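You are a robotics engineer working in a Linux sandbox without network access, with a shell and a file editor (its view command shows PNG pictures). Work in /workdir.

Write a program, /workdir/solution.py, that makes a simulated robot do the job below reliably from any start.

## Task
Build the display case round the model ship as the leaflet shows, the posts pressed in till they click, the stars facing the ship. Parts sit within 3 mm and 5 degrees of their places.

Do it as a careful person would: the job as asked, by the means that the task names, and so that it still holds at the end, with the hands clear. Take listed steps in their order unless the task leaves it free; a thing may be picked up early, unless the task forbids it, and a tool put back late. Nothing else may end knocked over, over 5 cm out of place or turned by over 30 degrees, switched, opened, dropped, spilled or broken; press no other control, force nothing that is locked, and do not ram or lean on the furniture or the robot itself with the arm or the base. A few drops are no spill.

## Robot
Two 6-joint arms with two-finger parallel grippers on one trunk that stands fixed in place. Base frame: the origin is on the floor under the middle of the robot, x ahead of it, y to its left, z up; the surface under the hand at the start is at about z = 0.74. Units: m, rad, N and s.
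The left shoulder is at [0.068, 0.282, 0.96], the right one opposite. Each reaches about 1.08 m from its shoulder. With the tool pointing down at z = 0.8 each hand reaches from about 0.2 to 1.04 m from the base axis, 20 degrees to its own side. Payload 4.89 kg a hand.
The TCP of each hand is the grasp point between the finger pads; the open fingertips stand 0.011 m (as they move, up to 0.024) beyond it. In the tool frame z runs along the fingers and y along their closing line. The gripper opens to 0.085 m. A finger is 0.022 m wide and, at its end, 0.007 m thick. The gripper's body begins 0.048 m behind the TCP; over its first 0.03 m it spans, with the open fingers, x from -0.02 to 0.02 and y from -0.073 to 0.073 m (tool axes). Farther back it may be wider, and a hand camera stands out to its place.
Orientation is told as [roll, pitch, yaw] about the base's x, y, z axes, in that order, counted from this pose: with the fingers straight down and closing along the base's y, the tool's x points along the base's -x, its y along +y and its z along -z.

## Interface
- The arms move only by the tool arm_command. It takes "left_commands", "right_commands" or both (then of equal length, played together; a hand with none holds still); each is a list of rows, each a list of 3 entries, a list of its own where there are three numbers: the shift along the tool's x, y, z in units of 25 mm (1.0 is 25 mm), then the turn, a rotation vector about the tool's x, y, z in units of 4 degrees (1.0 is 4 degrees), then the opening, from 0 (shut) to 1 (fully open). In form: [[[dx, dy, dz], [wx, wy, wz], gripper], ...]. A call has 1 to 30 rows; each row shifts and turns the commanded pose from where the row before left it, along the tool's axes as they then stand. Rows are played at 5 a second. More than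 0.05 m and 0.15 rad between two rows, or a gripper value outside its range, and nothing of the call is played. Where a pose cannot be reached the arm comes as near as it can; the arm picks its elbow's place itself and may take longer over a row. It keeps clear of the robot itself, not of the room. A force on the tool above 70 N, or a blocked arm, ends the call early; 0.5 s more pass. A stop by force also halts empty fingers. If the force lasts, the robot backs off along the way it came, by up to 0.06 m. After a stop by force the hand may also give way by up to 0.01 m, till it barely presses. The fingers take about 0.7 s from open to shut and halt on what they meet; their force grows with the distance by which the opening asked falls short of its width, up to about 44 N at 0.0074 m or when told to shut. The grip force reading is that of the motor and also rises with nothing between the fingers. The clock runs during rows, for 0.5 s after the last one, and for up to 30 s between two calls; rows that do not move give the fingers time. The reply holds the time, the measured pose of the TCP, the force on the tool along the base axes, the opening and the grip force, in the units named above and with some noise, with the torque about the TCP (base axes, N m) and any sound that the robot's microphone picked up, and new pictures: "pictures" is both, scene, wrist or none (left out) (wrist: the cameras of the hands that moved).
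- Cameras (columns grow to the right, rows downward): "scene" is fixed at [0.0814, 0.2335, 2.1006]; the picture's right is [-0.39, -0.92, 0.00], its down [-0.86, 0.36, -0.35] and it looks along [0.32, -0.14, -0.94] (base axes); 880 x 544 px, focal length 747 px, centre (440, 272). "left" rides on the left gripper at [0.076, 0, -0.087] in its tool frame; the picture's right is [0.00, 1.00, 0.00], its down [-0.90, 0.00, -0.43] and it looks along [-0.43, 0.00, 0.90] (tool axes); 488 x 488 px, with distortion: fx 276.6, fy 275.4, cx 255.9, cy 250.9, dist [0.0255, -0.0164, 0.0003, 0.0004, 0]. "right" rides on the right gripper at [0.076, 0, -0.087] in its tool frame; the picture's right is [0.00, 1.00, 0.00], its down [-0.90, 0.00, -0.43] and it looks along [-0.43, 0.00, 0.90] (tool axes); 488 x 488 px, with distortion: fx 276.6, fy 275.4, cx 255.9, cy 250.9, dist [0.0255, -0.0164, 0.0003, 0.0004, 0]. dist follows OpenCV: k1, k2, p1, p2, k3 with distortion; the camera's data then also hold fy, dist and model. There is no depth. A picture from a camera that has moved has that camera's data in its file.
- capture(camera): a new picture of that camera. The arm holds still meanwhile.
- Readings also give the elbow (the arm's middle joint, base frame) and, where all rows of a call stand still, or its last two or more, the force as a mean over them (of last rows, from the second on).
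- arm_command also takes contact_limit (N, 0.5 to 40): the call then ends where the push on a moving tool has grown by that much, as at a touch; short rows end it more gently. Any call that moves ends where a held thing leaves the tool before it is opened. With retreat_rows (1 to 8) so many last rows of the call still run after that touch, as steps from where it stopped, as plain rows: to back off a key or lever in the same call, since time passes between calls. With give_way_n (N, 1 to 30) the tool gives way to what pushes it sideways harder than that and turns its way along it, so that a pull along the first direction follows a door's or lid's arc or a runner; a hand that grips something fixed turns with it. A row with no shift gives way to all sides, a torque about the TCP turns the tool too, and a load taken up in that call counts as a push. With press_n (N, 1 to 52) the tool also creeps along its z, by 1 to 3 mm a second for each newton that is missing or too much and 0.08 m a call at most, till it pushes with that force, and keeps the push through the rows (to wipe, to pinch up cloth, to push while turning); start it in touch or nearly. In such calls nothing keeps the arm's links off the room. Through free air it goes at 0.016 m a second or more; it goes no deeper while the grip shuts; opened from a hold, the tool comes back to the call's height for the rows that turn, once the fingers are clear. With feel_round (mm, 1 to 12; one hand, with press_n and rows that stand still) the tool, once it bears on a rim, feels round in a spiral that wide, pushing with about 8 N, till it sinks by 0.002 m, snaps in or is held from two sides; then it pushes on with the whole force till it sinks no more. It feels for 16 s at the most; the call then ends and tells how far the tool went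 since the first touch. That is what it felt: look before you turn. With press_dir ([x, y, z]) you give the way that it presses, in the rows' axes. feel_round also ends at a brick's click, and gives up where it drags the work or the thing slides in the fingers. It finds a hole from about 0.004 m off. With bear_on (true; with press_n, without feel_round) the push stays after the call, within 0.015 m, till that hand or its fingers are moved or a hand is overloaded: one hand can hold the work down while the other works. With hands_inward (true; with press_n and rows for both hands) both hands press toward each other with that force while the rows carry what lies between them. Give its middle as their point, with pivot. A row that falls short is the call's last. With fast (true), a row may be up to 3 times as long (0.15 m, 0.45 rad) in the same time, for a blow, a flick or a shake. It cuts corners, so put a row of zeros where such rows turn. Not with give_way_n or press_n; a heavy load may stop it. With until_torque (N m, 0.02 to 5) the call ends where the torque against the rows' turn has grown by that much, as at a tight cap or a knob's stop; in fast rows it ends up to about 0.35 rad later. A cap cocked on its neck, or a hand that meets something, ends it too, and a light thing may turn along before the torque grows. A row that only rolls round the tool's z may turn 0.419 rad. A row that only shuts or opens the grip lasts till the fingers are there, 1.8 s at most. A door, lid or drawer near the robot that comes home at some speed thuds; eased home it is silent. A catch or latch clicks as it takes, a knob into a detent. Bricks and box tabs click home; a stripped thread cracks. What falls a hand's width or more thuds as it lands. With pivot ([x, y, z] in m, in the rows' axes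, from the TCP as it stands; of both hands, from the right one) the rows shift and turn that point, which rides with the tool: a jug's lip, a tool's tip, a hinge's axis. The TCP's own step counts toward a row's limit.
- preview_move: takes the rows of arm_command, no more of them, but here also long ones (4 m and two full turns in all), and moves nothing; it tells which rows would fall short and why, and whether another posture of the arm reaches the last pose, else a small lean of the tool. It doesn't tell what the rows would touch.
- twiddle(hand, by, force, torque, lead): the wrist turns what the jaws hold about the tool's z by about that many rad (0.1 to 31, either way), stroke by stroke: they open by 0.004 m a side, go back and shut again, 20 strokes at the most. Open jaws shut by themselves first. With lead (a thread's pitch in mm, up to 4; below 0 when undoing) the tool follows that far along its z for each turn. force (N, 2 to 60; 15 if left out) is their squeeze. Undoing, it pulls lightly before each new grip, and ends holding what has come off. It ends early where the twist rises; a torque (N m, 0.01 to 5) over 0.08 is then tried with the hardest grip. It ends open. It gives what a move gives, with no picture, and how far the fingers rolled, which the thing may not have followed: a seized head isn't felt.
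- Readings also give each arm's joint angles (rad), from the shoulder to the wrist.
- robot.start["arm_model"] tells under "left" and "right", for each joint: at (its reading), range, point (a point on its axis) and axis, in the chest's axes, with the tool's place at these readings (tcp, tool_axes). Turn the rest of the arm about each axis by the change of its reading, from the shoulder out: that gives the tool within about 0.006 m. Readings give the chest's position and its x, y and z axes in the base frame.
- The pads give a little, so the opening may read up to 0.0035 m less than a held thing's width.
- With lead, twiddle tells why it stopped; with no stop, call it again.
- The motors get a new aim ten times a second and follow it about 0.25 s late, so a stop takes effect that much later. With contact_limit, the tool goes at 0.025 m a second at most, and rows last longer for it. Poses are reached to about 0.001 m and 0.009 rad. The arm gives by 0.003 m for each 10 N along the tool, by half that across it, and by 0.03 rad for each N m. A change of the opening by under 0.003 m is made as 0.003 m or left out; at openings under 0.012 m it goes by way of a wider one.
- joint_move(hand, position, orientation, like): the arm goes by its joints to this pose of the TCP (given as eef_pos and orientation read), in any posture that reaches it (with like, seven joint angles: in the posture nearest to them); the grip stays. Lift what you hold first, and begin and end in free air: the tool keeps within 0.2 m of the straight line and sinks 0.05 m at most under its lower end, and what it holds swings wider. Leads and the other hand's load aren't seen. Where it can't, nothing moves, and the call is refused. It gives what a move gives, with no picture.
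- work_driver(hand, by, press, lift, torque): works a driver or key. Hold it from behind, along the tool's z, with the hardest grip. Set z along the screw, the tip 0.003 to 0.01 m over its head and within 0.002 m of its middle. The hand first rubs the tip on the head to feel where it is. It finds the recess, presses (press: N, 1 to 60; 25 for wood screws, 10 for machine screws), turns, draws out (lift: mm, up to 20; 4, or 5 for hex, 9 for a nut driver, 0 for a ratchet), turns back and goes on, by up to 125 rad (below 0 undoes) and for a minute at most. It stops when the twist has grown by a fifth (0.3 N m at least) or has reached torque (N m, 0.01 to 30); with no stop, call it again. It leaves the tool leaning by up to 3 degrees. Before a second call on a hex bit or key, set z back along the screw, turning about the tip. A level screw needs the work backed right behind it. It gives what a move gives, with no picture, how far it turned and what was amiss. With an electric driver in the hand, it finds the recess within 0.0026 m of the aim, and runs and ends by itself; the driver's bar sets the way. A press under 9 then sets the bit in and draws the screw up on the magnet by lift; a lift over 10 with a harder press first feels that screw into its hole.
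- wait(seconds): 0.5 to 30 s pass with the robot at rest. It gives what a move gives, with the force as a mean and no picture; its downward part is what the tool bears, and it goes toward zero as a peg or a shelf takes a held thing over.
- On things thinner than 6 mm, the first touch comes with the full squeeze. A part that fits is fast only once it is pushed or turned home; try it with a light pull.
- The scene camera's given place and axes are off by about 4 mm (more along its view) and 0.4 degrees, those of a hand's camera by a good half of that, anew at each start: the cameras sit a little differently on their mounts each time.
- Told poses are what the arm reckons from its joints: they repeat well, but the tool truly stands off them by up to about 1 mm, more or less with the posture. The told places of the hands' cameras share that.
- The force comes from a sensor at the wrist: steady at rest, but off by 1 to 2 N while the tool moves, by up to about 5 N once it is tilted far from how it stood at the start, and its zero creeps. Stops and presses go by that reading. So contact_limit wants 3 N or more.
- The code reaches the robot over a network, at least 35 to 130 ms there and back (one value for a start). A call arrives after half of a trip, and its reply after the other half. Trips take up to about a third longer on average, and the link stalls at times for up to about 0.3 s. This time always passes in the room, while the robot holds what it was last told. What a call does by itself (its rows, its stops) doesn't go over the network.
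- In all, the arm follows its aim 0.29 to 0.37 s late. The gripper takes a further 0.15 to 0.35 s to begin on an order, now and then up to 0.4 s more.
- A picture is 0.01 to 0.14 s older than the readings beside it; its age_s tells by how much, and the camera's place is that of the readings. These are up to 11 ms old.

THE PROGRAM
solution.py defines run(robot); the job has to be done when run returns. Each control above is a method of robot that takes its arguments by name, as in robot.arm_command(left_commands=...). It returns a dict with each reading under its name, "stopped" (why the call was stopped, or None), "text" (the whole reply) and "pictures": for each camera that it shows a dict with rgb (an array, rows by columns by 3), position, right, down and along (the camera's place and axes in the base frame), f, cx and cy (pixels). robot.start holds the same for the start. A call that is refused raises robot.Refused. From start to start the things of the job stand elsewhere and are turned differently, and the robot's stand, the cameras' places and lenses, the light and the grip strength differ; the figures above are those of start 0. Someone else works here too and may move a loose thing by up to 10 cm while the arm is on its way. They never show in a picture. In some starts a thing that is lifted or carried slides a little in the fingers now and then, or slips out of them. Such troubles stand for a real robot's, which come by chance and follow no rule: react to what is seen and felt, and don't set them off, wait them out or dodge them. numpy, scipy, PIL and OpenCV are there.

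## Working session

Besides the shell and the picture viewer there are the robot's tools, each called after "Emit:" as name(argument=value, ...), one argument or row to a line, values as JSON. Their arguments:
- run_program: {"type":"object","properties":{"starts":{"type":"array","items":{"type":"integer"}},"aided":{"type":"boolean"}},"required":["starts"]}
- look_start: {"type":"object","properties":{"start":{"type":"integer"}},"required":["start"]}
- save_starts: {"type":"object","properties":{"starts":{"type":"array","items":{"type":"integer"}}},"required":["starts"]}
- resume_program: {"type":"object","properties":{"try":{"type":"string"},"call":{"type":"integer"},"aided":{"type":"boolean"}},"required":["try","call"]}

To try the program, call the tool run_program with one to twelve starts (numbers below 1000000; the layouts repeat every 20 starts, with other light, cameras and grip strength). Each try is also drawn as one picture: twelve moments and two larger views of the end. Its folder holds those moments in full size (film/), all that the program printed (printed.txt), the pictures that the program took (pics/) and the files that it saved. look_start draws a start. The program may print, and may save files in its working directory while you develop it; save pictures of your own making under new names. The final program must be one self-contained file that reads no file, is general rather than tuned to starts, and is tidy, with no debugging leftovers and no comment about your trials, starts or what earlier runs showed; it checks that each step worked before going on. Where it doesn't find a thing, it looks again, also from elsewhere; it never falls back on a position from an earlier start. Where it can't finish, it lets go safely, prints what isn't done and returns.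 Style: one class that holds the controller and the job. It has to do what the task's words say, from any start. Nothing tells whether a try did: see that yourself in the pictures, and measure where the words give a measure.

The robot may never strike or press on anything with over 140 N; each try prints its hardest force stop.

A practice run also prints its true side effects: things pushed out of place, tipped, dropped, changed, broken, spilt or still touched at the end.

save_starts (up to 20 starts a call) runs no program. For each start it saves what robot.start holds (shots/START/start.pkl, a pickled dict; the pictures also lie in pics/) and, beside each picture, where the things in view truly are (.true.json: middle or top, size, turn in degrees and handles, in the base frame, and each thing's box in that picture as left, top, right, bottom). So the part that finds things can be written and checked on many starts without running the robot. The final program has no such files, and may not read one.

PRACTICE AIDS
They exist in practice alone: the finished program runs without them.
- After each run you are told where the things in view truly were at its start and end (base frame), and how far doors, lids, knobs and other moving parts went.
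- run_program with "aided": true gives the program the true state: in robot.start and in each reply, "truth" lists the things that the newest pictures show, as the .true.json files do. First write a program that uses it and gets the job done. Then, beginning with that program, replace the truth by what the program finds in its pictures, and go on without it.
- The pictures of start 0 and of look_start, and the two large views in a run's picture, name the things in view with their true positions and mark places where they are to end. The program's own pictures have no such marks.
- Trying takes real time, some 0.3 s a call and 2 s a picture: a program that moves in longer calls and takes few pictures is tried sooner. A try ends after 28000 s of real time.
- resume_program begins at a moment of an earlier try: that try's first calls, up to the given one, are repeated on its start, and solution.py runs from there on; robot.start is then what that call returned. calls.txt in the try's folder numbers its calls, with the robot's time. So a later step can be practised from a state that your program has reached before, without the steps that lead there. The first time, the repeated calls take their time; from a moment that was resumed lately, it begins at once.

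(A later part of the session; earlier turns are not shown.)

```bash
cd /workdir/dev; wc -l src/*.py; cat src/10_head.py src/20_see.py
```

```text
  272 src/10_head.py
  169 src/20_see.py
  157 src/30_move.py
  153 src/40_find.py
  173 src/50_job.py
  924 total
"""Builds the display case round the model ship: ship, posts, starry panel, clear panels, cover.

Things are found by laying edge models of them over the pictures. Each hand first fits its camera to its own
finger pads and to the plinth. Every part is looked at before it is taken and again over its place, is lowered
by touch, and is checked once it is let go. Poses are 4 x 4 matrices in m; the models are drawn in mm.
"""
import functools
import itertools

import cv2
import numpy as np
from numpy.linalg import inv, norm
from scipy.optimize import linear_sum_assignment
from scipy.spatial import ConvexHull
from scipy.spatial.transform import Rotation

MM, DEG = 0.001, np.pi / 180
HANDS = ('left', 'right')
DOWN = np.diag([-1.0, 1.0, -1.0, 1.0])  # the tool with its fingers down and its camera toward the robot
HERE = np.eye(4)
STILL = [0.0, 0.0, 0.0]
TABLE = 0.74  # rough height; the hands measure it
HALF_WIDTH = 0.6  # the table stands in a corner: the arms stay within its width
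LINK_RADIUS = 0.065
FULL_OPENING = 0.085
GIVE = 0.53 * MM  # how far the arm's aim sinks under the tool for each newton of push
GREENNESS = np.array([[-1.0], [2.0], [-1.0]])
CELL = 0.003
GRID = np.stack(np.meshgrid(np.arange(0.26, 1.14, CELL), np.arange(-HALF_WIDTH, HALF_WIDTH, CELL), 0, indexing='ij'), -1)[:, :, 0]


def pose(x=0.0, y=0.0, z=0.0, yaw=0.0, pitch=0.0, roll=0.0):
    T = np.eye(4)
    T[:3, :3] = Rotation.from_euler('xyz', [roll, pitch, yaw]).as_matrix()
    T[:3, 3] = x, y, z
    return T


def step(twist):
    """The pose that a shift and a rotation vector make."""
    T = np.eye(4)
    T[:3, :3] = cv2.Rodrigues(np.array(twist[3:], float))[0]
    T[:3, 3] = twist[:3]
    return T


def twist_of(T):
    return np.r_[T[:3, 3], Rotation.from_matrix(T[:3, :3]).as_rotvec()]


def apply(T, points):
    return np.asarray(points) @ T[:3, :3].T + T[:3, 3]


def shifted(T, x=0.0, y=0.0, z=0.0):
    """The pose moved along the base's axes."""
    T = T.copy()
    T[:3, 3] += x, y, z
    return T


def at_height(T, z):
    return shifted(T, z=z - T[2, 3])


def yaw_of(T):
    return np.arctan2(T[1, 0], T[0, 0])


def lean_and_yaw(tool):
    """A tool's attitude as a level rotation vector (its lean) after a turn about the vertical."""
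    x, y, z, w = Rotation.from_matrix((tool @ DOWN)[:3, :3]).as_quat()
    yaw = 2 * np.arctan2(z * np.copysign(1, w), abs(w))
    return twist_of(tool @ DOWN @ pose(yaw=-yaw))[3:], yaw


def blend(a, b, share):
    """A tool pose between two others; it never turns through the back, where the wrist ends."""
    (lean_a, yaw_a), (lean_b, yaw_b) = lean_and_yaw(a), lean_and_yaw(b)
    place, lean = a[:3, 3] + share * (b - a)[:3, 3], lean_a + share * (lean_b - lean_a)
    return step(np.r_[place, lean]) @ pose(yaw=yaw_a + share * (yaw_b - yaw_a)) @ DOWN


def line(corners, stride, turn):
    """Tool poses along straight legs, at most stride (m) and turn (rad) apart; the first corner is left out."""
    poses = []
    for a, b in zip(corners, corners[1:]):
        (lean_a, yaw_a), (lean_b, yaw_b) = lean_and_yaw(a), lean_and_yaw(b)
        angle = abs(yaw_b - yaw_a) + norm(lean_b - lean_a)
        count = int(np.ceil(max(norm((b - a)[:3, 3]) / stride, angle / turn, 1e-6)))
        poses += [blend(a, b, (k + 1) / count) for k in range(count)]
    return poses


def box(x0, x1, y0, y1, z0, z1):
    return [(x, y, z) for x in (x0, x1) for y in (y0, y1) for z in (z0, z1)]


def prism(outline, y0, y1):
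    return [(x, y, z) for x, z in outline for y in (y0, y1)]


def slope(x0, x1, y0, y1, z0):
    return prism([(x0, z0), (x0, z0 + 1.7), (x1, z0 + 9.6), (x1, z0)], y0, y1)


def ring(x, y, z, radius, count):
    return [(x + radius * np.cos(a), y + radius * np.sin(a), z) for a in np.arange(count) * 2 * np.pi / count]


def oblong(half_x, half_y, z):
    return [(half_x * a, half_y * b, z) for a, b in ((1, 1), (-1, 1), (-1, -1), (1, -1))]


def model(solids=(), clear=(), marks=(), piece=10, faint=12.0, channels=np.eye(3)):
    """Face planes and short edge pieces of convex solids, each given by its corners in mm.

    Clear solids hide nothing and show all their edges; marks are mere outlines. An edge counts as seen
    where the picture, mixed by channels, changes across it by about faint or more.
    """
    hulls, edges = [], []
    for corners, opaque in [(c, True) for c in solids] + [(c, False) for c in clear]:
        corners = np.unique(np.array(corners, float), axis=0)
        planes = np.unique(ConvexHull(corners).equations.round(5) + 0.0, axis=0)
        hulls.append(planes * [1, 1, 1, MM])
        on = np.abs(corners @ planes[:, :3].T + planes[:, 3]) < 0.02
        for i, j in itertools.combinations(range(len(planes)), 2):
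            ends = corners[on[:, i] & on[:, j]]
            if len(ends) == 2:
                edges.append((*ends, planes[i, :3] * opaque, planes[j, :3] * opaque))
    for outline in marks:
        outline = np.array(outline, float)
        edges += [(a, b, np.zeros(3), np.zeros(3)) for a, b in zip(outline, np.roll(outline, 1, 0))]
    pieces = []
    for a, b, n1, n2 in edges:
        count = int(np.ceil(norm(b - a) / piece))
        pieces += [((a + (b - a) * (k + 0.5) / count) * MM, (b - a) / count / 2 * MM, n1, n2) for k in range(count)]
    mid, half, n1, n2 = np.array(pieces).transpose(1, 0, 2)
    points = np.unique(np.r_[mid - half, mid + half].round(6), axis=0)
    return dict(hulls=hulls, opaque=hulls[:len(solids)], mid=mid, half=half, n1=n1, n2=n2, points=points,
                low=points.min(0), high=points.max(0), channels=channels / faint)


def fingertips(width):
    """How far the fingertips stand beyond the TCP at an opening, in m."""
    return (23.5 - 12.5 * min(max(width, 0) / FULL_OPENING, 1) ** 2.5) * MM


@functools.lru_cache(None)
def gripper_model(width_mm, whole):
    """Fingers, links and palm in the tool frame; whole adds the camera and the wrist."""
    half, tip = width_mm / 2, fingertips(width_mm * MM) / MM
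    solids = [box(-22, 22, -45, 45, -100, -46)]
    for s in (1, -1):
        solids.append(box(-11, 11, s * half, s * (half + 7), tip - 38, tip))
        solids.append(box(-8, 8, s * half, s * (half + 11), tip - 8, tip - 8)
                      + box(-12, 12, s * half, s * (half + 14), tip - 32, tip - 32))
        solids.append(box(-20, 20, s * half, s * (half + 24), tip - 33, tip - 33)
                      + box(-20, 20, s * min(half, 20), s * (50 + 0.6 * half), -75, -75))
    if whole:
        solids += [box(-60, 102, -38, 38, -125, -70), box(-50, 50, -50, 50, -250, -100)]
    return model(solids, piece=14)


CORNERS = ((1, 1), (-1, 1), (1, -1), (-1, -1))
RACKS = [pose(x * MM, 225 * MM) for x in (-75, -25, 25, 75)]
HOLDERS = [pose(-100 * MM, y * MM, 16 * MM) for y in (-165, -225, -285, -345)]
RAILS = pose(50 * MM, -250 * MM, 10 * MM)

BOARD = model([box(x + s * 2.1, x + s * 10, 185, 265, 0, 23.5) for x in (-75, -25, 25, 75) for s in (1, -1)]
              + [box(-115, -85, y - 15, y + 15, 0, 16) for y in (-165, -225, -285, -345)]
              + [box(-20, 120, y - 5, y + 5, 0, 9.6) for y in (-205, -295)], marks=[oblong(144, 414, 0)], piece=15)
SURROUNDS = model([box(-500, 500, -700, 700, -60, -9), box(-150, 150, -420, 420, -9, 0),
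                   prism([(157, -9), (298, 256), (352, -9)], -212, 212)], piece=40)
PLINTH = model([box(-72, 72, -102, 102, -24, 0), box(-6, 6, -9, 9, 0, 18), box(-2.5, 2.5, -6, 6, 18, 27)])
PLINTH_RIM = model(marks=[oblong(72, 102, -1.5)], faint=6, channels=GREENNESS)
SHIP = model([slope(-56.3, -32.3, -8, 8, 0), box(-32.3, 39.7, -8, 8, 0, 9.6), slope(-32.3, -16.3, -8, 8, 9.6),
              box(-16.3, 23.7, -8, 8, 9.6, 19.2), box(23.7, 39.7, -8, 8, 9.6, 19.2),
              slope(-16.3, -0.3, -8, 8, 19.2), box(-0.3, 23.7, -8, 8, 19.2, 28.8)]
             + [slope(-24.3, -8.3, s * 24, s * 40, 0) for s in (1, -1)]
             + [box(-8.3, 39.7, s * 24, s * 40, 0, 9.6) for s in (1, -1)]
             + [box(-0.3, 23.7, s * 8, s * 32, 9.6, 12.8) for s in (1, -1)], piece=8)
POST = model([box(a * 1.6, a * 8, b * 1.6, b * 8, 0, 87.7) + box(a * 3.3, a * 8, b * 3.3, b * 8, 91, 91)
              for a, b in CORNERS] + [box(-3, 3, -3, 3, 0, 88), box(-5, 5, -5, 5, -12, 0),
                                      box(-1.8, 1.8, -1.8, 1.8, 88, 95) + [(0, 0, 100)]])
STARRY_PANEL = model([box(-1.5, 1.5, -82, 82, 0, 90)], piece=15, faint=6)
LONG_PANEL = model(clear=[box(-1.5, 1.5, -82, 82, 0, 90)], piece=15, faint=4)
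SHORT_PANEL = model(clear=[box(-1.5, 1.5, -52, 52, 0, 90)], piece=15, faint=4)
COVER = model([ring(0, 0, 4, 11.1, 16) + ring(0, 0, 25.3, 11.1, 16)], [box(-68, 68, -98, 98, 0, 3)],
              [ring(56 * a, 86 * b, 3, 2.9, 8) for a, b in CORNERS], piece=15, faint=4)

# Coloured spots (colour, weight, place in mm) that a thing is first searched by; the best score is 1.
SHIP_SPOTS = [('red', 0.25, place) for place in ((12, 0, 29), (-16, 32, 6), (-16, -32, 6))] + [('blue', 0.25, (-8, 0, 25))]
PLINTH_SPOTS = [('green', weight / 16, place) for weight, margin in ((1, 10), (-1, -10))
                for a, b in CORNERS for u, v in ((1, 0.25), (1, 0.75), (0.25, 1), (0.75, 1))
                for place in [(a * u * (72 + margin), b * v * (102 + margin), 0)]]
PLANET = np.array([-1.5, -45, 60]) * MM  # on the starry side of the starry panel

# Per kind of part:
#   grasp, width, opening: the tool's pose on the part, the part's width there, the opening to come with
#   looks: where it is looked at from, as shifts of the grasp along the tool's axes
#   loose, slide: how far it may be off where it waits, and in the fingers (mm and degrees, as for fit)
#   depth, slack: how deep it goes into its place, and how far over that it may stop and still have gone in
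#   top, gap: a point on its top for the fingertips to push on, and their opening for that
#   forces: the pushes, in N, that are tried in turn to get it home
KINDS = {
    'ship': dict(grasp=pose(z=0.0385) @ DOWN, width=0.016, opening=0.034, looks=[(0, 0, -0.11), (0, 0, -0.04)],
                 loose=(4, 4, 3, 4, 4, 4), slide=(2, 0.2, 3, 0.3, 3, 0.3), depth=0.009, slack=0.003,
                 top=(0.006, 0, 0.0305), gap=0.0, forces=(8,)),
    'post': dict(grasp=pose(z=0.081) @ DOWN, width=0.016, opening=0.038, looks=[(0, 0, -0.055)],
                 loose=(1.5, 1.5, 0.5, 0.3, 0.3, 1), slide=(0.3, 0.2, 5, 0.1, 0.5, 0.2), depth=0.012, slack=0.005,
                 top=(0, 0, 0.091), gap=0.007, forces=(8, 14, 20, 26, 33, 41, 50)),
    'panel': dict(grasp=pose(z=0.076, yaw=-90 * DEG) @ DOWN, width=0.003, opening=0.023, looks=[(0, 0.045, -0.06)],
                  loose=(0.7, 2, 0.3, 0.1, 0.5, 0.3), slide=None, depth=0.1, slack=0.025,
                  top=(0, 0, 0.09), gap=0.0, forces=(5,)),
    'cover': dict(grasp=pose(z=0.03) @ DOWN, width=0.022, opening=0.047, looks=[(0, 0, -0.05)],
                  loose=(3, 3, 0.5, 0.2, 0.2, 2), slide=(0.7, 0.2, 1.5, 0.2, 1, 1), depth=0.01, slack=0.004,
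                  top=(0, 0, 0.0253), gap=0.0, forces=(5,)),
}


def part(kind, shape, hand, x, y, z=0.0, yaw=0.0):
    return dict(KINDS[kind], kind=kind, shape=shape, hand=hand, place=pose(x * MM, y * MM, z * MM, yaw * DEG))


# The parts in the leaflet's order, with their places on the plinth (x to the back, y to the left).
PARTS = {
    'ship': part('ship', SHIP, 'left', 0, 0, 18, yaw=90),
    'back left post': part('post', POST, 'left', 56, 86),
    'front left post': part('post', POST, 'right', -56, 86),
    'back right post': part('post', POST, 'right', 56, -86),
    'front right post': part('post', POST, 'right', -56, -86),
    'starry panel': part('panel', STARRY_PANEL, 'left', 56, 0),
    'right panel': part('panel', SHORT_PANEL, 'left', 0, -86, yaw=90),
    'left panel': part('panel', SHORT_PANEL, 'left', 0, 86, yaw=90),
    'front panel': part('panel', LONG_PANEL, 'left', -56, 0),
    'cover': part('cover', COVER, 'right', 0, 0, 91),
}
POSTS = [name for name in PARTS if PARTS[name]['kind'] == 'post']
PANELS = [name for name in PARTS if PARTS[name]['kind'] == 'panel']
SHAPES = dict({name: p['shape'] for name, p in PARTS.items()}, board=BOARD, plinth=PLINTH)
PARKED = {'left': pose(0.42, 0.33, 1.03) @ DOWN, 'right': pose(0.42, -0.36, 1.03) @ DOWN}

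LOOKOUTS = [('left', 0.6, 0.05), ('left', 0.68, 0.36), ('right', 0.6, -0.1), ('right', 0.68, -0.38), ('left', 0.36, 0.1)]
FORECOURT = pose(-0.2, 0.02)  # on the board: the ship is carried low to here, round the racks
ROUND_THE_RACKS = [[], [(-0.2, 0.39, 0)], [(0, 0.45, 0), (-0.2, 0.39, 0)]]
HOVER = 0.025  # how far over the mouth of its place a part is held to be looked at
ATTEMPTS = 8


class CaseBuilder:
    """Drives the two arms and does the job. A step that fails raises RuntimeError and is tried again."""

    def __init__(self, robot):
        self.robot = robot
        self.reading = robot.start
        self.level = dict.fromkeys(HANDS, 0.0)  # added to each arm's told height, so that both agree at the plinth
        self.aim = {hand: self.tool(hand) for hand in HANDS}
        self.opening = dict.fromkeys(HANDS, FULL_OPENING)
        self.mount = {name: inv(self.carrier(name)) @ self.told_camera(picture)
                      for name, picture in robot.start['pictures'].items()}
        self.hand = 'left'  # the hand at work; the other one is parked
        self.held = None  # name of the part in that hand
        self.grasp = None  # that part's pose in the tool frame
        self.at = {}  # poses of the things found, but for the held one
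        self.lost = set()  # those that have left the fingers and have to be searched for
        self.origin = {}  # where the parts were taken from
        self.done = []
        self.misses = 0  # how often the held part has failed to go in
        self.clicked = False
        self.random = np.random.default_rng(0)

    # ----- Pictures and model fitting -----

    @staticmethod
    def told_camera(picture):
        T = np.eye(4)
        T[:3, :3] = Rotation.from_matrix(np.c_[picture['right'], picture['down'], picture['along']]).as_matrix()
        T[:3, 3] = picture['position']
        return T

    def carrier(self, camera):
        return self.tool(camera) if camera in HANDS else np.eye(4)

    def view_of(self, camera, picture):
        view = dict(camera=camera, carrier=self.carrier(camera), rgb=picture['rgb'].astype(np.float32), screens=[],
                    focal=np.array([picture['f'], picture.get('fy', picture['f'])]),
                    centre=np.array([picture['cx'], picture['cy']]), dist=np.array(picture.get('dist', np.zeros(5))))
        r, g, b = np.log(cv2.GaussianBlur(view['rgb'], (0, 0), 0.7) + 10).transpose(2, 0, 1)
        view.update(green=np.minimum(g - r - 0.15, g - b + 0.15) / 0.15, red=(r - np.maximum(g, b) - 0.7) / 0.4,
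                    blue=(b - np.maximum(r, g) - 0.28) / 0.25, warm=r - b)
        if camera in HANDS:
            view['screens'].append((gripper_model(round(self.width(camera) / MM), False), view['carrier']))
        return view

    def look(self, camera=None):
        """A picture from the working hand once it has come to rest, or from another camera."""
        if camera:
            return self.view_of(camera, self.robot.capture(camera=camera)['pictures'][camera])
        self.command(self.rest(2), pictures='wrist')
        return self.view_of(self.hand, self.reading['pictures'].get(self.hand)
                            or self.robot.capture(camera=self.hand)['pictures'][self.hand])

    def camera(self, view):
        return view['carrier'] @ self.mount[view['camera']]

    @staticmethod
    def pixels(view, local):
        depth = np.maximum(local[..., 2], 0.005)
        x, y = np.clip(local[..., 0] / depth, -1.5, 1.5), np.clip(local[..., 1] / depth, -1.5, 1.5)
        k1, k2, p1, p2, k3 = view['dist']
        r2 = x * x + y * y
        gain = 1 + r2 * (k1 + r2 * (k2 + r2 * k3))
        bent = np.stack([x * gain + 2 * p1 * x * y + p2 * (r2 + 2 * x * x),
                         y * gain + p1 * (r2 + 2 * y * y) + 2 * p2 * x * y], -1)
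        return bent * view['focal'] + view['centre']

    def project(self, view, points):
        return self.pixels(view, apply(inv(self.camera(view)), points))

    def sample(self, view, image, points):
        """The values of an image made from the view at points of the room; zero outside it."""
        uv = np.rint(self.project(view, points)).astype(int) + 1
        padded = np.pad(image, [(1, 1), (1, 1)] + [(0, 0)] * (image.ndim - 2))
        return padded[np.clip(uv[..., 1], 0, len(padded) - 1), np.clip(uv[..., 0], 0, padded.shape[1] - 1)]

    def in_sight(self, view, points, screens=()):
        """Which points are inside the picture and behind none of the screens (model, pose)."""
        uv = self.project(view, points)
        free = np.all((uv > 3) & (uv < np.array(view['rgb'].shape[1::-1]) - 4), axis=-1)
        eye = self.camera(view)[:3, 3]
        for shape, T in [*view['screens'], *screens]:
            local, local_eye = apply(inv(T), points[free]), apply(inv(T), eye)
            open_way = np.ones(len(local), bool)
            for planes in shape['opaque']:
                near, far = planes[:, :3] @ local.T + planes[:, 3:], planes[:, :3] @ local_eye[:, None] + planes[:, 3:]
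                cross = near / np.where(near == far, 1e-9, near - far)
                enter = np.where(near > 0, np.where(far < 0, cross, 2), 0).max(0)
                leave = np.where((far > 0) & (near <= 0), cross, 1).min(0)
                open_way &= enter >= leave
            free[free] = open_way
        return free

    def edges(self, view, shape, T, screens, pivot, reach):
        """A model's visible edge pieces: how sharply the picture changes across each, within reach pixels,
        and how far each moves in the picture as the model moves about the pivot or the camera on its mount."""
        camera = self.camera(view)
        to_eye = apply(inv(T), camera[:3, 3]) - shape['mid']
        to_eye /= norm(to_eye, axis=1, keepdims=True)
        n1, n2 = shape['n1'], shape['n2']
        face1, face2 = (to_eye * n1).sum(1) >= 0, (to_eye * n2).sum(1) >= 0
        keep = np.where((n1 * n2).sum(1) > 0.85, face1 != face2, face1 | face2)
        probe = shape['mid'] + 0.15 * MM * (n1 + n2) + 0.5 * MM * to_eye
        probes = apply(T, probe[keep] + np.array([0.8, 0, -0.8])[:, None, None] * shape['half'][keep])
        keep[keep] = self.in_sight(view, probes, screens).all(0)
        local = apply(inv(camera) @ T, shape['mid'][keep])
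        along = shape['half'][keep] @ (inv(camera) @ T)[:3, :3].T
        tangent = (self.pixels(view, local + along) - self.pixels(view, local - along)) / 2
        length = norm(tangent, axis=1)
        local, tangent, length = (a[length > 0.8] for a in (local, tangent, length))
        if not len(local):
            return None
        uv, normal = self.pixels(view, local), tangent[:, ::-1] * [1, -1] / length[:, None]
        grid = (uv[:, None, None] + np.linspace(-0.8, 0.8, 7)[:, None, None] * tangent[:, None, None]
                + np.arange(-reach - 1, reach + 1.1, 0.5)[:, None] * normal[:, None, None])
        colour = cv2.remap(view['rgb'], grid.reshape(len(uv), -1, 2).astype(np.float32), None, cv2.INTER_LINEAR,
                           borderMode=cv2.BORDER_REPLICATE).reshape(len(uv), 7, -1, 3).mean(1)
        change = (colour[:, 4:] + colour[:, 3:-1] - colour[:, 1:-3] - colour[:, :-4]) / 2
        pull = np.stack([((self.pixels(view, local + 1e-5 * e) - uv) * normal).sum(1) / 1e-5 for e in np.eye(3)], 1)
        to_pivot = inv(pivot) @ camera
        arm, turned = apply(to_pivot, local), pull @ to_pivot[:3, :3].T
        return dict(sharp=norm(change @ shape['channels'], axis=-1), weight=np.minimum(length / 4, 1),
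                    moves=np.c_[turned, np.cross(arm, turned), -pull, -np.cross(local, pull)], uv=uv, tangent=tangent)

    def gather(self, views, group, T, screens, pivot, reach):
        members = [(shape, T @ within) for shape, within in group]
        found = [self.edges(view, *member, [*members, *screens], pivot, reach) for view in views for member in members]
        found = [e for e in found if e]
        return {key: np.concatenate([e[key] for e in found]) for key in found[0]} if found else None

    @staticmethod
    def peaks(sharp, width):
        """Offset (pixels) and height of the likeliest edge in each profile."""
        left, here, right = sharp[:, :-2], sharp[:, 1:-1], sharp[:, 2:]
        offset = (np.arange(here.shape[1]) - here.shape[1] // 2
                  + 0.5 * (right - left) / np.maximum(2 * here - left - right, 1e-6)) / 2
        merit = np.where((here >= left) & (here > right), np.sqrt(here) * np.exp(-0.5 * (offset / width) ** 2), 0)
        best = np.arange(len(sharp)), merit.argmax(1)
        return np.where(merit[best] > 0, offset[best], 9), np.where(merit[best] > 0, here[best], 0)

    def support(self, group, T, views, screens):
        """The share of a group's visible edges that the pictures bear out."""
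        e = self.gather(views, group, T, screens, T, 12)
        if e is None:
            return 0.0
        miss, height = self.peaks(e['sharp'], 1.0)
        grain = np.quantile(e['sharp'], 0.25)
        return e['weight'] @ ((np.abs(miss) < 1.1) & (height > max(0.5, 2.8 * grain))) / (e['weight'].sum() + 2)

    def fit(self, group, guess, views, spread, screens=(), pivot=None, mount_spread=(0,) * 6):
        """Moves a group [(model, pose in the group)] till its edges lie on those of the pictures.

        spread tells how far the guess may be off, in mm along and degrees about the pivot's axes; with
        mount_spread the camera's mount is fitted too. Returns the pose and its support.
        """
        sigma = np.r_[spread, mount_spread] * np.tile(np.repeat([MM, DEG], 3), 2)
        offset = np.eye(4) if pivot is None else inv(guess) @ pivot
        T, state = guess, np.zeros(12)
        for scales, width in (((1, 0.5, 0.25, 0.1), 0), ((0.5, 0.2, 0.08), 0), ((), 1.5), ((), 1), ((), 0.7), ((), 0.7)):
            e = self.gather(views, group, T, screens, T @ offset, 24 if scales else 4)
            if e is None:
                return guess, 0.0
            moves, change = e['moves'] * sigma, np.zeros(12)
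            merit = e['sharp'] / (e['sharp'] + 1) * e['weight'][:, None] / e['weight'].sum()
            for scale in scales:
                trials = change + np.r_[np.zeros((1, 12)), self.random.normal(0, scale, (500, 12))] * (sigma > 0)
                columns = np.clip(np.rint(2 * trials @ moves.T + 48), 0, 96).astype(int)
                score = merit[np.arange(len(merit)), columns].sum(1) - 0.004 * ((state + trials) ** 2).sum(1)
                change = trials[score.argmax()]
            if width:
                miss, height = self.peaks(e['sharp'], width)
                trust = 2 * e['weight'] * height ** 2 / (height ** 2 + 1)
                for _ in range(5):
                    w = trust / (1 + ((miss - moves @ change) / (0.6 * width)) ** 2) ** 2
                    change = np.linalg.solve(moves.T * w @ moves + np.eye(12), moves.T @ (w * miss) - state)
            state += change
            T = T @ offset @ step((change * sigma)[:6]) @ inv(offset)
            self.mount[views[0]['camera']] = self.mount[views[0]['camera']] @ step((change * sigma)[6:])
        return T, self.support(group, T, views, screens)

    def things(self, *leave_out):
        """(model, pose) of all that has been found and isn't in the hand."""
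        return [(SHAPES[name], T) for name, T in self.at.items() if name not in leave_out]

    def screens(self, *leave_out):
        held = self.held and self.held not in leave_out
        return self.things(*leave_out) + ([(SHAPES[self.held], self.held_pose())] if held else [])

    def fit_thing(self, name, guess, views, spread, pivot=None):
        return self.fit([(SHAPES[name], HERE)], guess, views, spread, self.screens(name), pivot)
```

```bash
cd /workdir/dev; cat src/30_move.py src/40_find.py
```

```text
    # ----- Arms -----

    def tool(self, hand=None):
        hand = hand or self.hand
        roll, pitch, yaw = self.reading[hand + '_orientation']
        return shifted(pose(*self.reading[hand + '_eef_pos'], yaw, pitch, roll) @ DOWN, z=self.level[hand])

    def width(self, hand=None):
        return self.reading[(hand or self.hand) + '_grip_width']

    def held_pose(self):
        return self.tool() @ self.grasp

    def rest(self, count):
        return [[STILL, STILL, self.opening[self.hand] / FULL_OPENING]] * count

    def command(self, rows, **options):
        """Plays rows on the working hand; tells whether a touch ended them. Notes clicks and slips."""
        self.reading = self.robot.arm_command(**{self.hand + '_commands': rows}, **options)
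        stopped = self.reading['stopped']
        self.clicked |= any(sound in str(self.reading.get('heard')) for sound in ('snap', 'click'))
        if stopped:
            self.aim[self.hand] = self.tool()
        if self.held and self.width() < PARTS[self.held]['width'] / 2:
            name, self.at[self.held], self.held = self.held, self.held_pose(), None
            self.lost.add(name)
            raise RuntimeError(f'the {name} slipped out of the fingers')
        if stopped and not options.keys() & {'contact_limit', 'press_n'}:
            raise RuntimeError(stopped)
        return bool(stopped)

    def move(self, *corners, stride=0.035, touch=None):
        """Goes through tool poses in straight legs; with touch (N) it stops at a contact and tells so."""
        poses = [self.aim[self.hand]] + line([self.aim[self.hand], *corners], stride, 0.12)
        steps = [twist_of(inv(a) @ b) for a, b in zip(poses, poses[1:])]
        rows = [[(s[:3] / 0.025).tolist(), (s[3:] / (4 * DEG)).tolist(), self.rest(1)[0][2]] for s in steps]
        rows += self.rest(0 if touch else 1)
        for k in range(0, len(rows), 30):
            if self.command(rows[k:k + 30], **({'contact_limit': touch} if touch else {})):
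                return True
        self.aim[self.hand] = corners[-1]
        if norm((self.tool() - corners[-1])[:3, 3]) > 0.008:
            self.aim[self.hand] = self.tool()
            raise RuntimeError('the arm fell short')
        return False

    def settle_on(self, goal, point):
        """Goes to a tool pose and trims it till a point of the tool frame stands where it should."""
        self.move(goal, stride=0.012)
        for _ in range(3):
            miss = apply(goal, point) - apply(self.tool(), point)
            if norm(miss[:2]) < 0.5 * MM:
                break
            self.move(shifted(self.aim[self.hand], *0.7 * miss))

    def rise(self, height, **options):
        return self.move(shifted(self.aim[self.hand], z=height), **options)

    def set_opening(self, width):
        if width != self.opening[self.hand]:
            self.opening[self.hand] = width
            self.command(self.rest(1))

    def press(self, force, rows=4, **options):
        """Pushes down with a force and keeps the push."""
        aim = self.aim[self.hand]
        self.command(self.rest(rows), press_n=force, press_dir=(-self.tool()[2, :3]).tolist(), **options)
        push = max(self.reading[self.hand + '_wrist_force'][2], 0)
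        self.aim[self.hand] = at_height(self.tool() if options else aim, self.tool()[2, 3] - GIVE * push)

    def ease(self):
        """Takes the push off without lifting."""
        self.move(at_height(self.aim[self.hand], self.tool()[2, 3] - 0.7 * MM))

    def chain(self, hand, angles):
        """The joints' points and axes and the tool's pose at some joint angles."""
        arm, T = self.robot.start['arm_model'][hand], np.eye(4)
        T[:3] = np.c_[np.transpose(self.robot.start['chest axes']), self.robot.start['chest position']]
        points, axes = [], []
        for point, axis, angle in zip(np.array(arm['point']), np.array(arm['axis']), angles - np.array(arm['at'])):
            points.append(apply(T, point))
            axes.append(T[:3, :3] @ axis)
            turn = step(np.r_[STILL, axis * angle])
            T = T @ shifted(turn, *point - turn[:3, :3] @ point)
        home = np.eye(4)
        home[:3] = np.c_[np.transpose(arm['tool_axes']), arm['tcp']]
        return np.array(points), np.array(axes), T @ home

    def in_reach(self, hand, corners, check_way=True):
        """Whether the arm can go through tool poses within its joints' ranges and the table's width."""
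        angles = np.array(self.reading[hand + '_joint angles'], float)
        low, high = np.array(self.robot.start['arm_model'][hand]['range']).T
        moving = high > low
        for corner, start in zip(corners, [self.aim[hand], *corners]):
            way = line([start, corner], 0.08, 0.4)
            for T in way:
                for _ in range(8):
                    points, axes, tool = self.chain(hand, angles)
                    miss = np.r_[(T - tool)[:3, 3], twist_of(T @ inv(tool))[3:]]
                    if norm(miss) < 1e-3:
                        break
                    J = np.r_[np.cross(axes, tool[:3, 3] - points).T, axes.T]
                    change = J.T @ np.linalg.solve(J @ J.T + 1e-4 * np.eye(6), miss)
                    angles = np.clip(angles + change / max(1, np.abs(change).max() / 0.4), low, high)
                if check_way or T is way[-1]:
                    spare = np.minimum(angles - low, high - angles)[moving].min()
                    side = max(points[3:, 1].max() + LINK_RADIUS, apply(T, gripper_model(50, True)['points'])[:, 1].max())
                    if norm(miss) > 1e-3 or spare < 0.1 or side > HALF_WIDTH:
                        return False
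        return True

    @staticmethod
    def gap(shape_a, T_a, shape_b, T_b):
        """About how far two models are apart; below zero they overlap."""
        least = 1.0
        for solid, other, T in ((shape_a, shape_b, inv(T_a) @ T_b), (shape_b, shape_a, inv(T_b) @ T_a)):
            points = apply(T, other['points'])
            points = points[np.all((points > solid['low'] - 0.03) & (points < solid['high'] + 0.03), axis=1)]
            for planes in solid['hulls'] if len(points) else ():
                least = min(least, (planes[:, :3] @ points.T + planes[:, 3:]).max(0).min())
        return least

    def is_clear(self, tools, width, margin, load=(), leave_out=()):
        """Whether the hand at this opening, with a load [(model, pose in the tool)], keeps off all things."""
        obstacles = self.things(*leave_out) + ([(SURROUNDS, self.at['board'])] if 'board' in self.at else [])
        moving = [(gripper_model(round(width / MM), True), np.eye(4)), *load]
        return all(self.gap(shape, tool @ within, *obstacle) > margin
                   for tool in tools for shape, within in moving for obstacle in obstacles)

    def travel(self, goal, detours=((),)):
        """Goes to a height that is clear of all things (with a load, the lowest), across, and on to the goal.

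        detours are lists of places on the board that the way across may lead through.
        """
        start = self.aim[self.hand]
        width = PARTS[self.held]['width'] if self.held else self.opening[self.hand]
        sag = inv(start) @ shifted(start, z=-0.01)
        load = [(SHAPES[self.held], T @ self.grasp) for T in (np.eye(4), sag)] if self.held else []
        low, high = sorted((start[2, 3], goal[2, 3]))
        under, over = list(np.arange(low, high, 0.02)), list(np.arange(high, high + 0.2, 0.01))
        for z, via in itertools.product(under + over if self.held else over + under[::-1], detours):
            places = [start[:3, 3], *(apply(self.at['board'], p) for p in via), goal[:3, 3]]
            covered = np.cumsum(norm(np.diff(places, axis=0)[:, :2], axis=1)) + 1e-9
            across = [at_height(start, z)]
            for place, share in zip(places[1:], covered / covered[-1]):
                T = blend(start, goal, share)
                across.append(at_height(shifted(T, *place - T[:3, 3]), z))
            if self.is_clear(line(across, 0.016, 0.15), width, 0.01, load) and self.in_reach(self.hand, across + [goal]):
                self.move(*across, goal)
                return
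        raise RuntimeError('no clear way')

    def use(self, hand):
        if hand != self.hand:
            self.travel(PARKED[self.hand])
            self.hand = hand

    # ----- Finding things -----

    def tint(self, views, colour, points):
        """How clearly any of the views shows a colour at points of the room, from 0 to 1."""
        return np.clip(np.max([self.sample(view, view[colour], points) for view in views], axis=0), 0, 1)

    def ground(self, points):
        """The points let down onto the table, the board or the plinth, as far as these are known."""
        points = np.array(points, float)
        points[..., 2] = self.at['board'][2, 3] - 0.009 if 'board' in self.at else TABLE
        for name, half in (('board', (0.15, 0.42)), ('plinth', (0.072, 0.102))):
            if name in self.at:
                over = np.all(np.abs(apply(inv(self.at[name]), points)[..., :2]) < half, axis=-1)
                points[..., 2] = np.where(over, self.at[name][2, 3], points[..., 2])
        return points

    def scan(self, views, spots, grid):
        """The level pose on the grid at which coloured spots best match the views, and its score."""
        maps = {(colour, z): cv2.GaussianBlur(self.tint(views, colour, grid + [0, 0, z * MM]), (0, 0), 1)
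                for colour, z in {(colour, place[2]) for colour, _, place in spots}}
        best = 0.0, np.eye(4)
        for yaw in np.arange(-180, 180, 6) * DEG:
            cells = np.rint(apply(pose(yaw=yaw), [place for *_, place in spots])[:, :2] * MM / CELL).astype(int)
            score = sum(weight * np.roll(maps[colour, place[2]], -cell, (0, 1))
                        for (colour, weight, place), cell in zip(spots, cells))
            if score.max() > best[0]:
                best = score.max(), pose(*grid.reshape(-1, 3)[score.argmax()], yaw)
        return best[::-1]

    def find_board(self, views):
        """The board is the green oblong."""
        grid = GRID + [0, 0, TABLE + 0.009]
        mat = cv2.morphologyEx(np.uint8(self.tint(views, 'green', grid) > 0.5), cv2.MORPH_OPEN, np.ones((7, 7))) > 0
        if not mat.any():
            return None
        centre, size, turn = cv2.minAreaRect(np.float32(grid[mat][:, :2]))
        guess = pose(*centre, TABLE + 0.009, ((turn + 90 * (size[0] > size[1]) + 90) % 180 - 90) * DEG)
        close = [view for view in views if view['camera'] in HANDS]
        board, support = self.fit([(BOARD, HERE)], guess, close, (7, 7, 3, 0, 0, 1))
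        return board if norm(np.sort(size) - [0.288, 0.828]) < 0.06 and support > 0.45 else None

    def find_plinth(self, views):
        """The plinth is the oblong hole in the green; its x points to the back, like the board's."""
        plinth, score = self.scan(views, PLINTH_SPOTS, GRID + [0, 0, self.at['board'][2, 3] + 0.024])
        return plinth @ pose(yaw=np.pi * (plinth[:, 0] @ self.at['board'][:, 0] < 0)) if score > 0.75 else None

    def find_ship(self, views):
        ship, score = self.scan(views, SHIP_SPOTS, self.ground(GRID))
        return ship if score > 0.6 else None

    def search(self, name, find, views):
        """Runs a finder on the views and, till it succeeds, on more of them from other places."""
        places = list(LOOKOUTS)
        while (found := find(views)) is None:
            if not places:
                raise RuntimeError(f'the {name} is nowhere to be seen')
            hand, x, y = places.pop(0)
            self.use(hand)
            self.travel(pose(x, y, 1.05) @ DOWN)
            self.set_opening(FULL_OPENING)
            views = views + [self.look()]
        self.at[name] = found
        self.lost.discard(name)

    def calibrate(self, hand):
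        """Feels the plinth's height, then fits the hand's camera to views of the plinth from several sides."""
        self.use(hand)
        self.travel(self.at['plinth'] @ pose(z=0.16) @ DOWN)
        rim = [(PLINTH_RIM, HERE)]
        self.at['plinth'], support = self.fit(rim, self.at['plinth'], [self.look()], (9, 9, 0, 0, 0, 3),
                                              mount_spread=(0, 0, 7, 0, 0, 0))
        if support < 0.7:
            raise RuntimeError('the plinth is not where it was')
        self.move(self.at['plinth'] @ pose(z=0.026) @ DOWN)
        if not self.rise(-0.03, stride=0.002, touch=3):
            raise RuntimeError('the fingers did not meet the plinth')
        error = self.at['plinth'][2, 3] + fingertips(FULL_OPENING) - self.tool()[2, 3]
        self.level[hand] += error
        self.aim[hand] = shifted(self.aim[hand], z=error)
        views = []
        for height, yaw in ((0.075, 0), (0.11, 70), (0.11, -70), (0.16, 0)):
            self.move(self.at['plinth'] @ pose(z=height, yaw=yaw * DEG) @ DOWN)
            views.append(self.look())
        for size in (3, 1):
            self.at['plinth'], support = self.fit(rim, self.at['plinth'], views, (size, size, 0, 0, 0, 0.6),
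                                                  mount_spread=size * np.repeat([1, 0.13], 3))
        if support < 0.8:
            raise RuntimeError('the views of the plinth disagree')
        return views

    def sort_panels(self, views):
        """Tells the panels in the racks apart by their length and by whether the mat shows through them."""
        racks = [self.at['board'] @ rack for rack in RACKS]
        face = np.array([(0, y, z) for y in (-40, -20, 0, 20, 40) for z in (40, 60, 80)]) * MM
        merit = np.zeros((len(PANELS), len(racks)))
        for (i, name), (j, rack) in itertools.product(enumerate(PANELS), enumerate(racks)):
            support = self.fit([(SHAPES[name], HERE)], rack, views, PARTS[name]['loose'], self.things(*PANELS))[1]
            green = self.tint(views, 'green', apply(rack, face)).mean()
            merit[i, j] = support + (1 - green if name == 'starry panel' else green)
        for i, j in zip(*linear_sum_assignment(-merit)):
            self.at[PANELS[i]] = racks[j]
        starry = self.at['starry panel']
        front = [view for view in views if apply(inv(starry), self.camera(view)[:3, 3])[0] < -0.04]
        if self.tint(front, 'warm', apply(starry, PLANET)) < 0.3:
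            self.at['starry panel'] = starry @ pose(yaw=np.pi)

    def survey(self):
        """Finds all things and calibrates both cameras."""
        self.at.clear()
        self.use('right')
        self.travel(PARKED['right'])
        overview = [self.look(camera) for camera in ('scene', *HANDS)]
        self.search('board', self.find_board, overview)
        self.search('plinth', self.find_plinth, overview)
        self.calibrate('right')
        views = self.calibrate('left')
        board = self.at['board'] = self.fit_thing('board', self.at['board'], views, (3, 3, 0, 0, 0, 0.5))[0]
        self.at.update(zip(POSTS + ['cover'], (board @ within for within in HOLDERS + [RAILS])))
        for shift, yaw in ((pose(-0.02, 0.225, 0.19), 0), (pose(0, 0.225, 0.14), -90)):
            self.travel(board @ shift @ pose(yaw=yaw * DEG) @ DOWN)
            views.append(self.look())
        self.sort_panels(views)
        self.search('ship', self.find_ship, overview)

    def follow_plinth(self, view, name):
        """Fits the plinth anew, with the posts that are in, near the place of a part."""
        group = [(PLINTH_RIM, HERE)] + [(POST, PARTS[post]['place']) for post in POSTS if post in self.done]
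        plinth, support = self.fit(group, self.at['plinth'], [view], (2, 2, 0, 0, 0, 1),
                                   self.screens('plinth', *(post for post in POSTS if post in self.done)), self.place_of(name))
        if support < 0.45:
            self.lost.add('plinth')
            raise RuntimeError('the plinth is not where it was')
        self.at['plinth'] = plinth
        self.at.update({done: self.place_of(done) for done in self.done})

    def locate(self, name, views):
        """Fits a part near where it is thought to be."""
        loose = PARTS[name]['loose']
        guesses = [self.at[name] @ step(self.random.normal(0, loose) * np.repeat([MM, DEG], 3) * k) for k in (0, 0, 1, 1)]
        T, support = max((self.fit_thing(name, guess, views, loose) for guess in guesses), key=lambda fit: fit[1])
        if support < 0.45:
            self.lost.add(name)
            raise RuntimeError(f'the {name} is not where it was')
        self.at[name] = T

    def find_again(self, name):
        self.travel(at_height(self.aim[self.hand], 0.95))
        self.set_opening(FULL_OPENING)
        views = [self.look(), self.look('scene')]
        if name == 'ship':
            self.search(name, self.find_ship, views)
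        else:
            raise RuntimeError(f'the {name} is lost')
```

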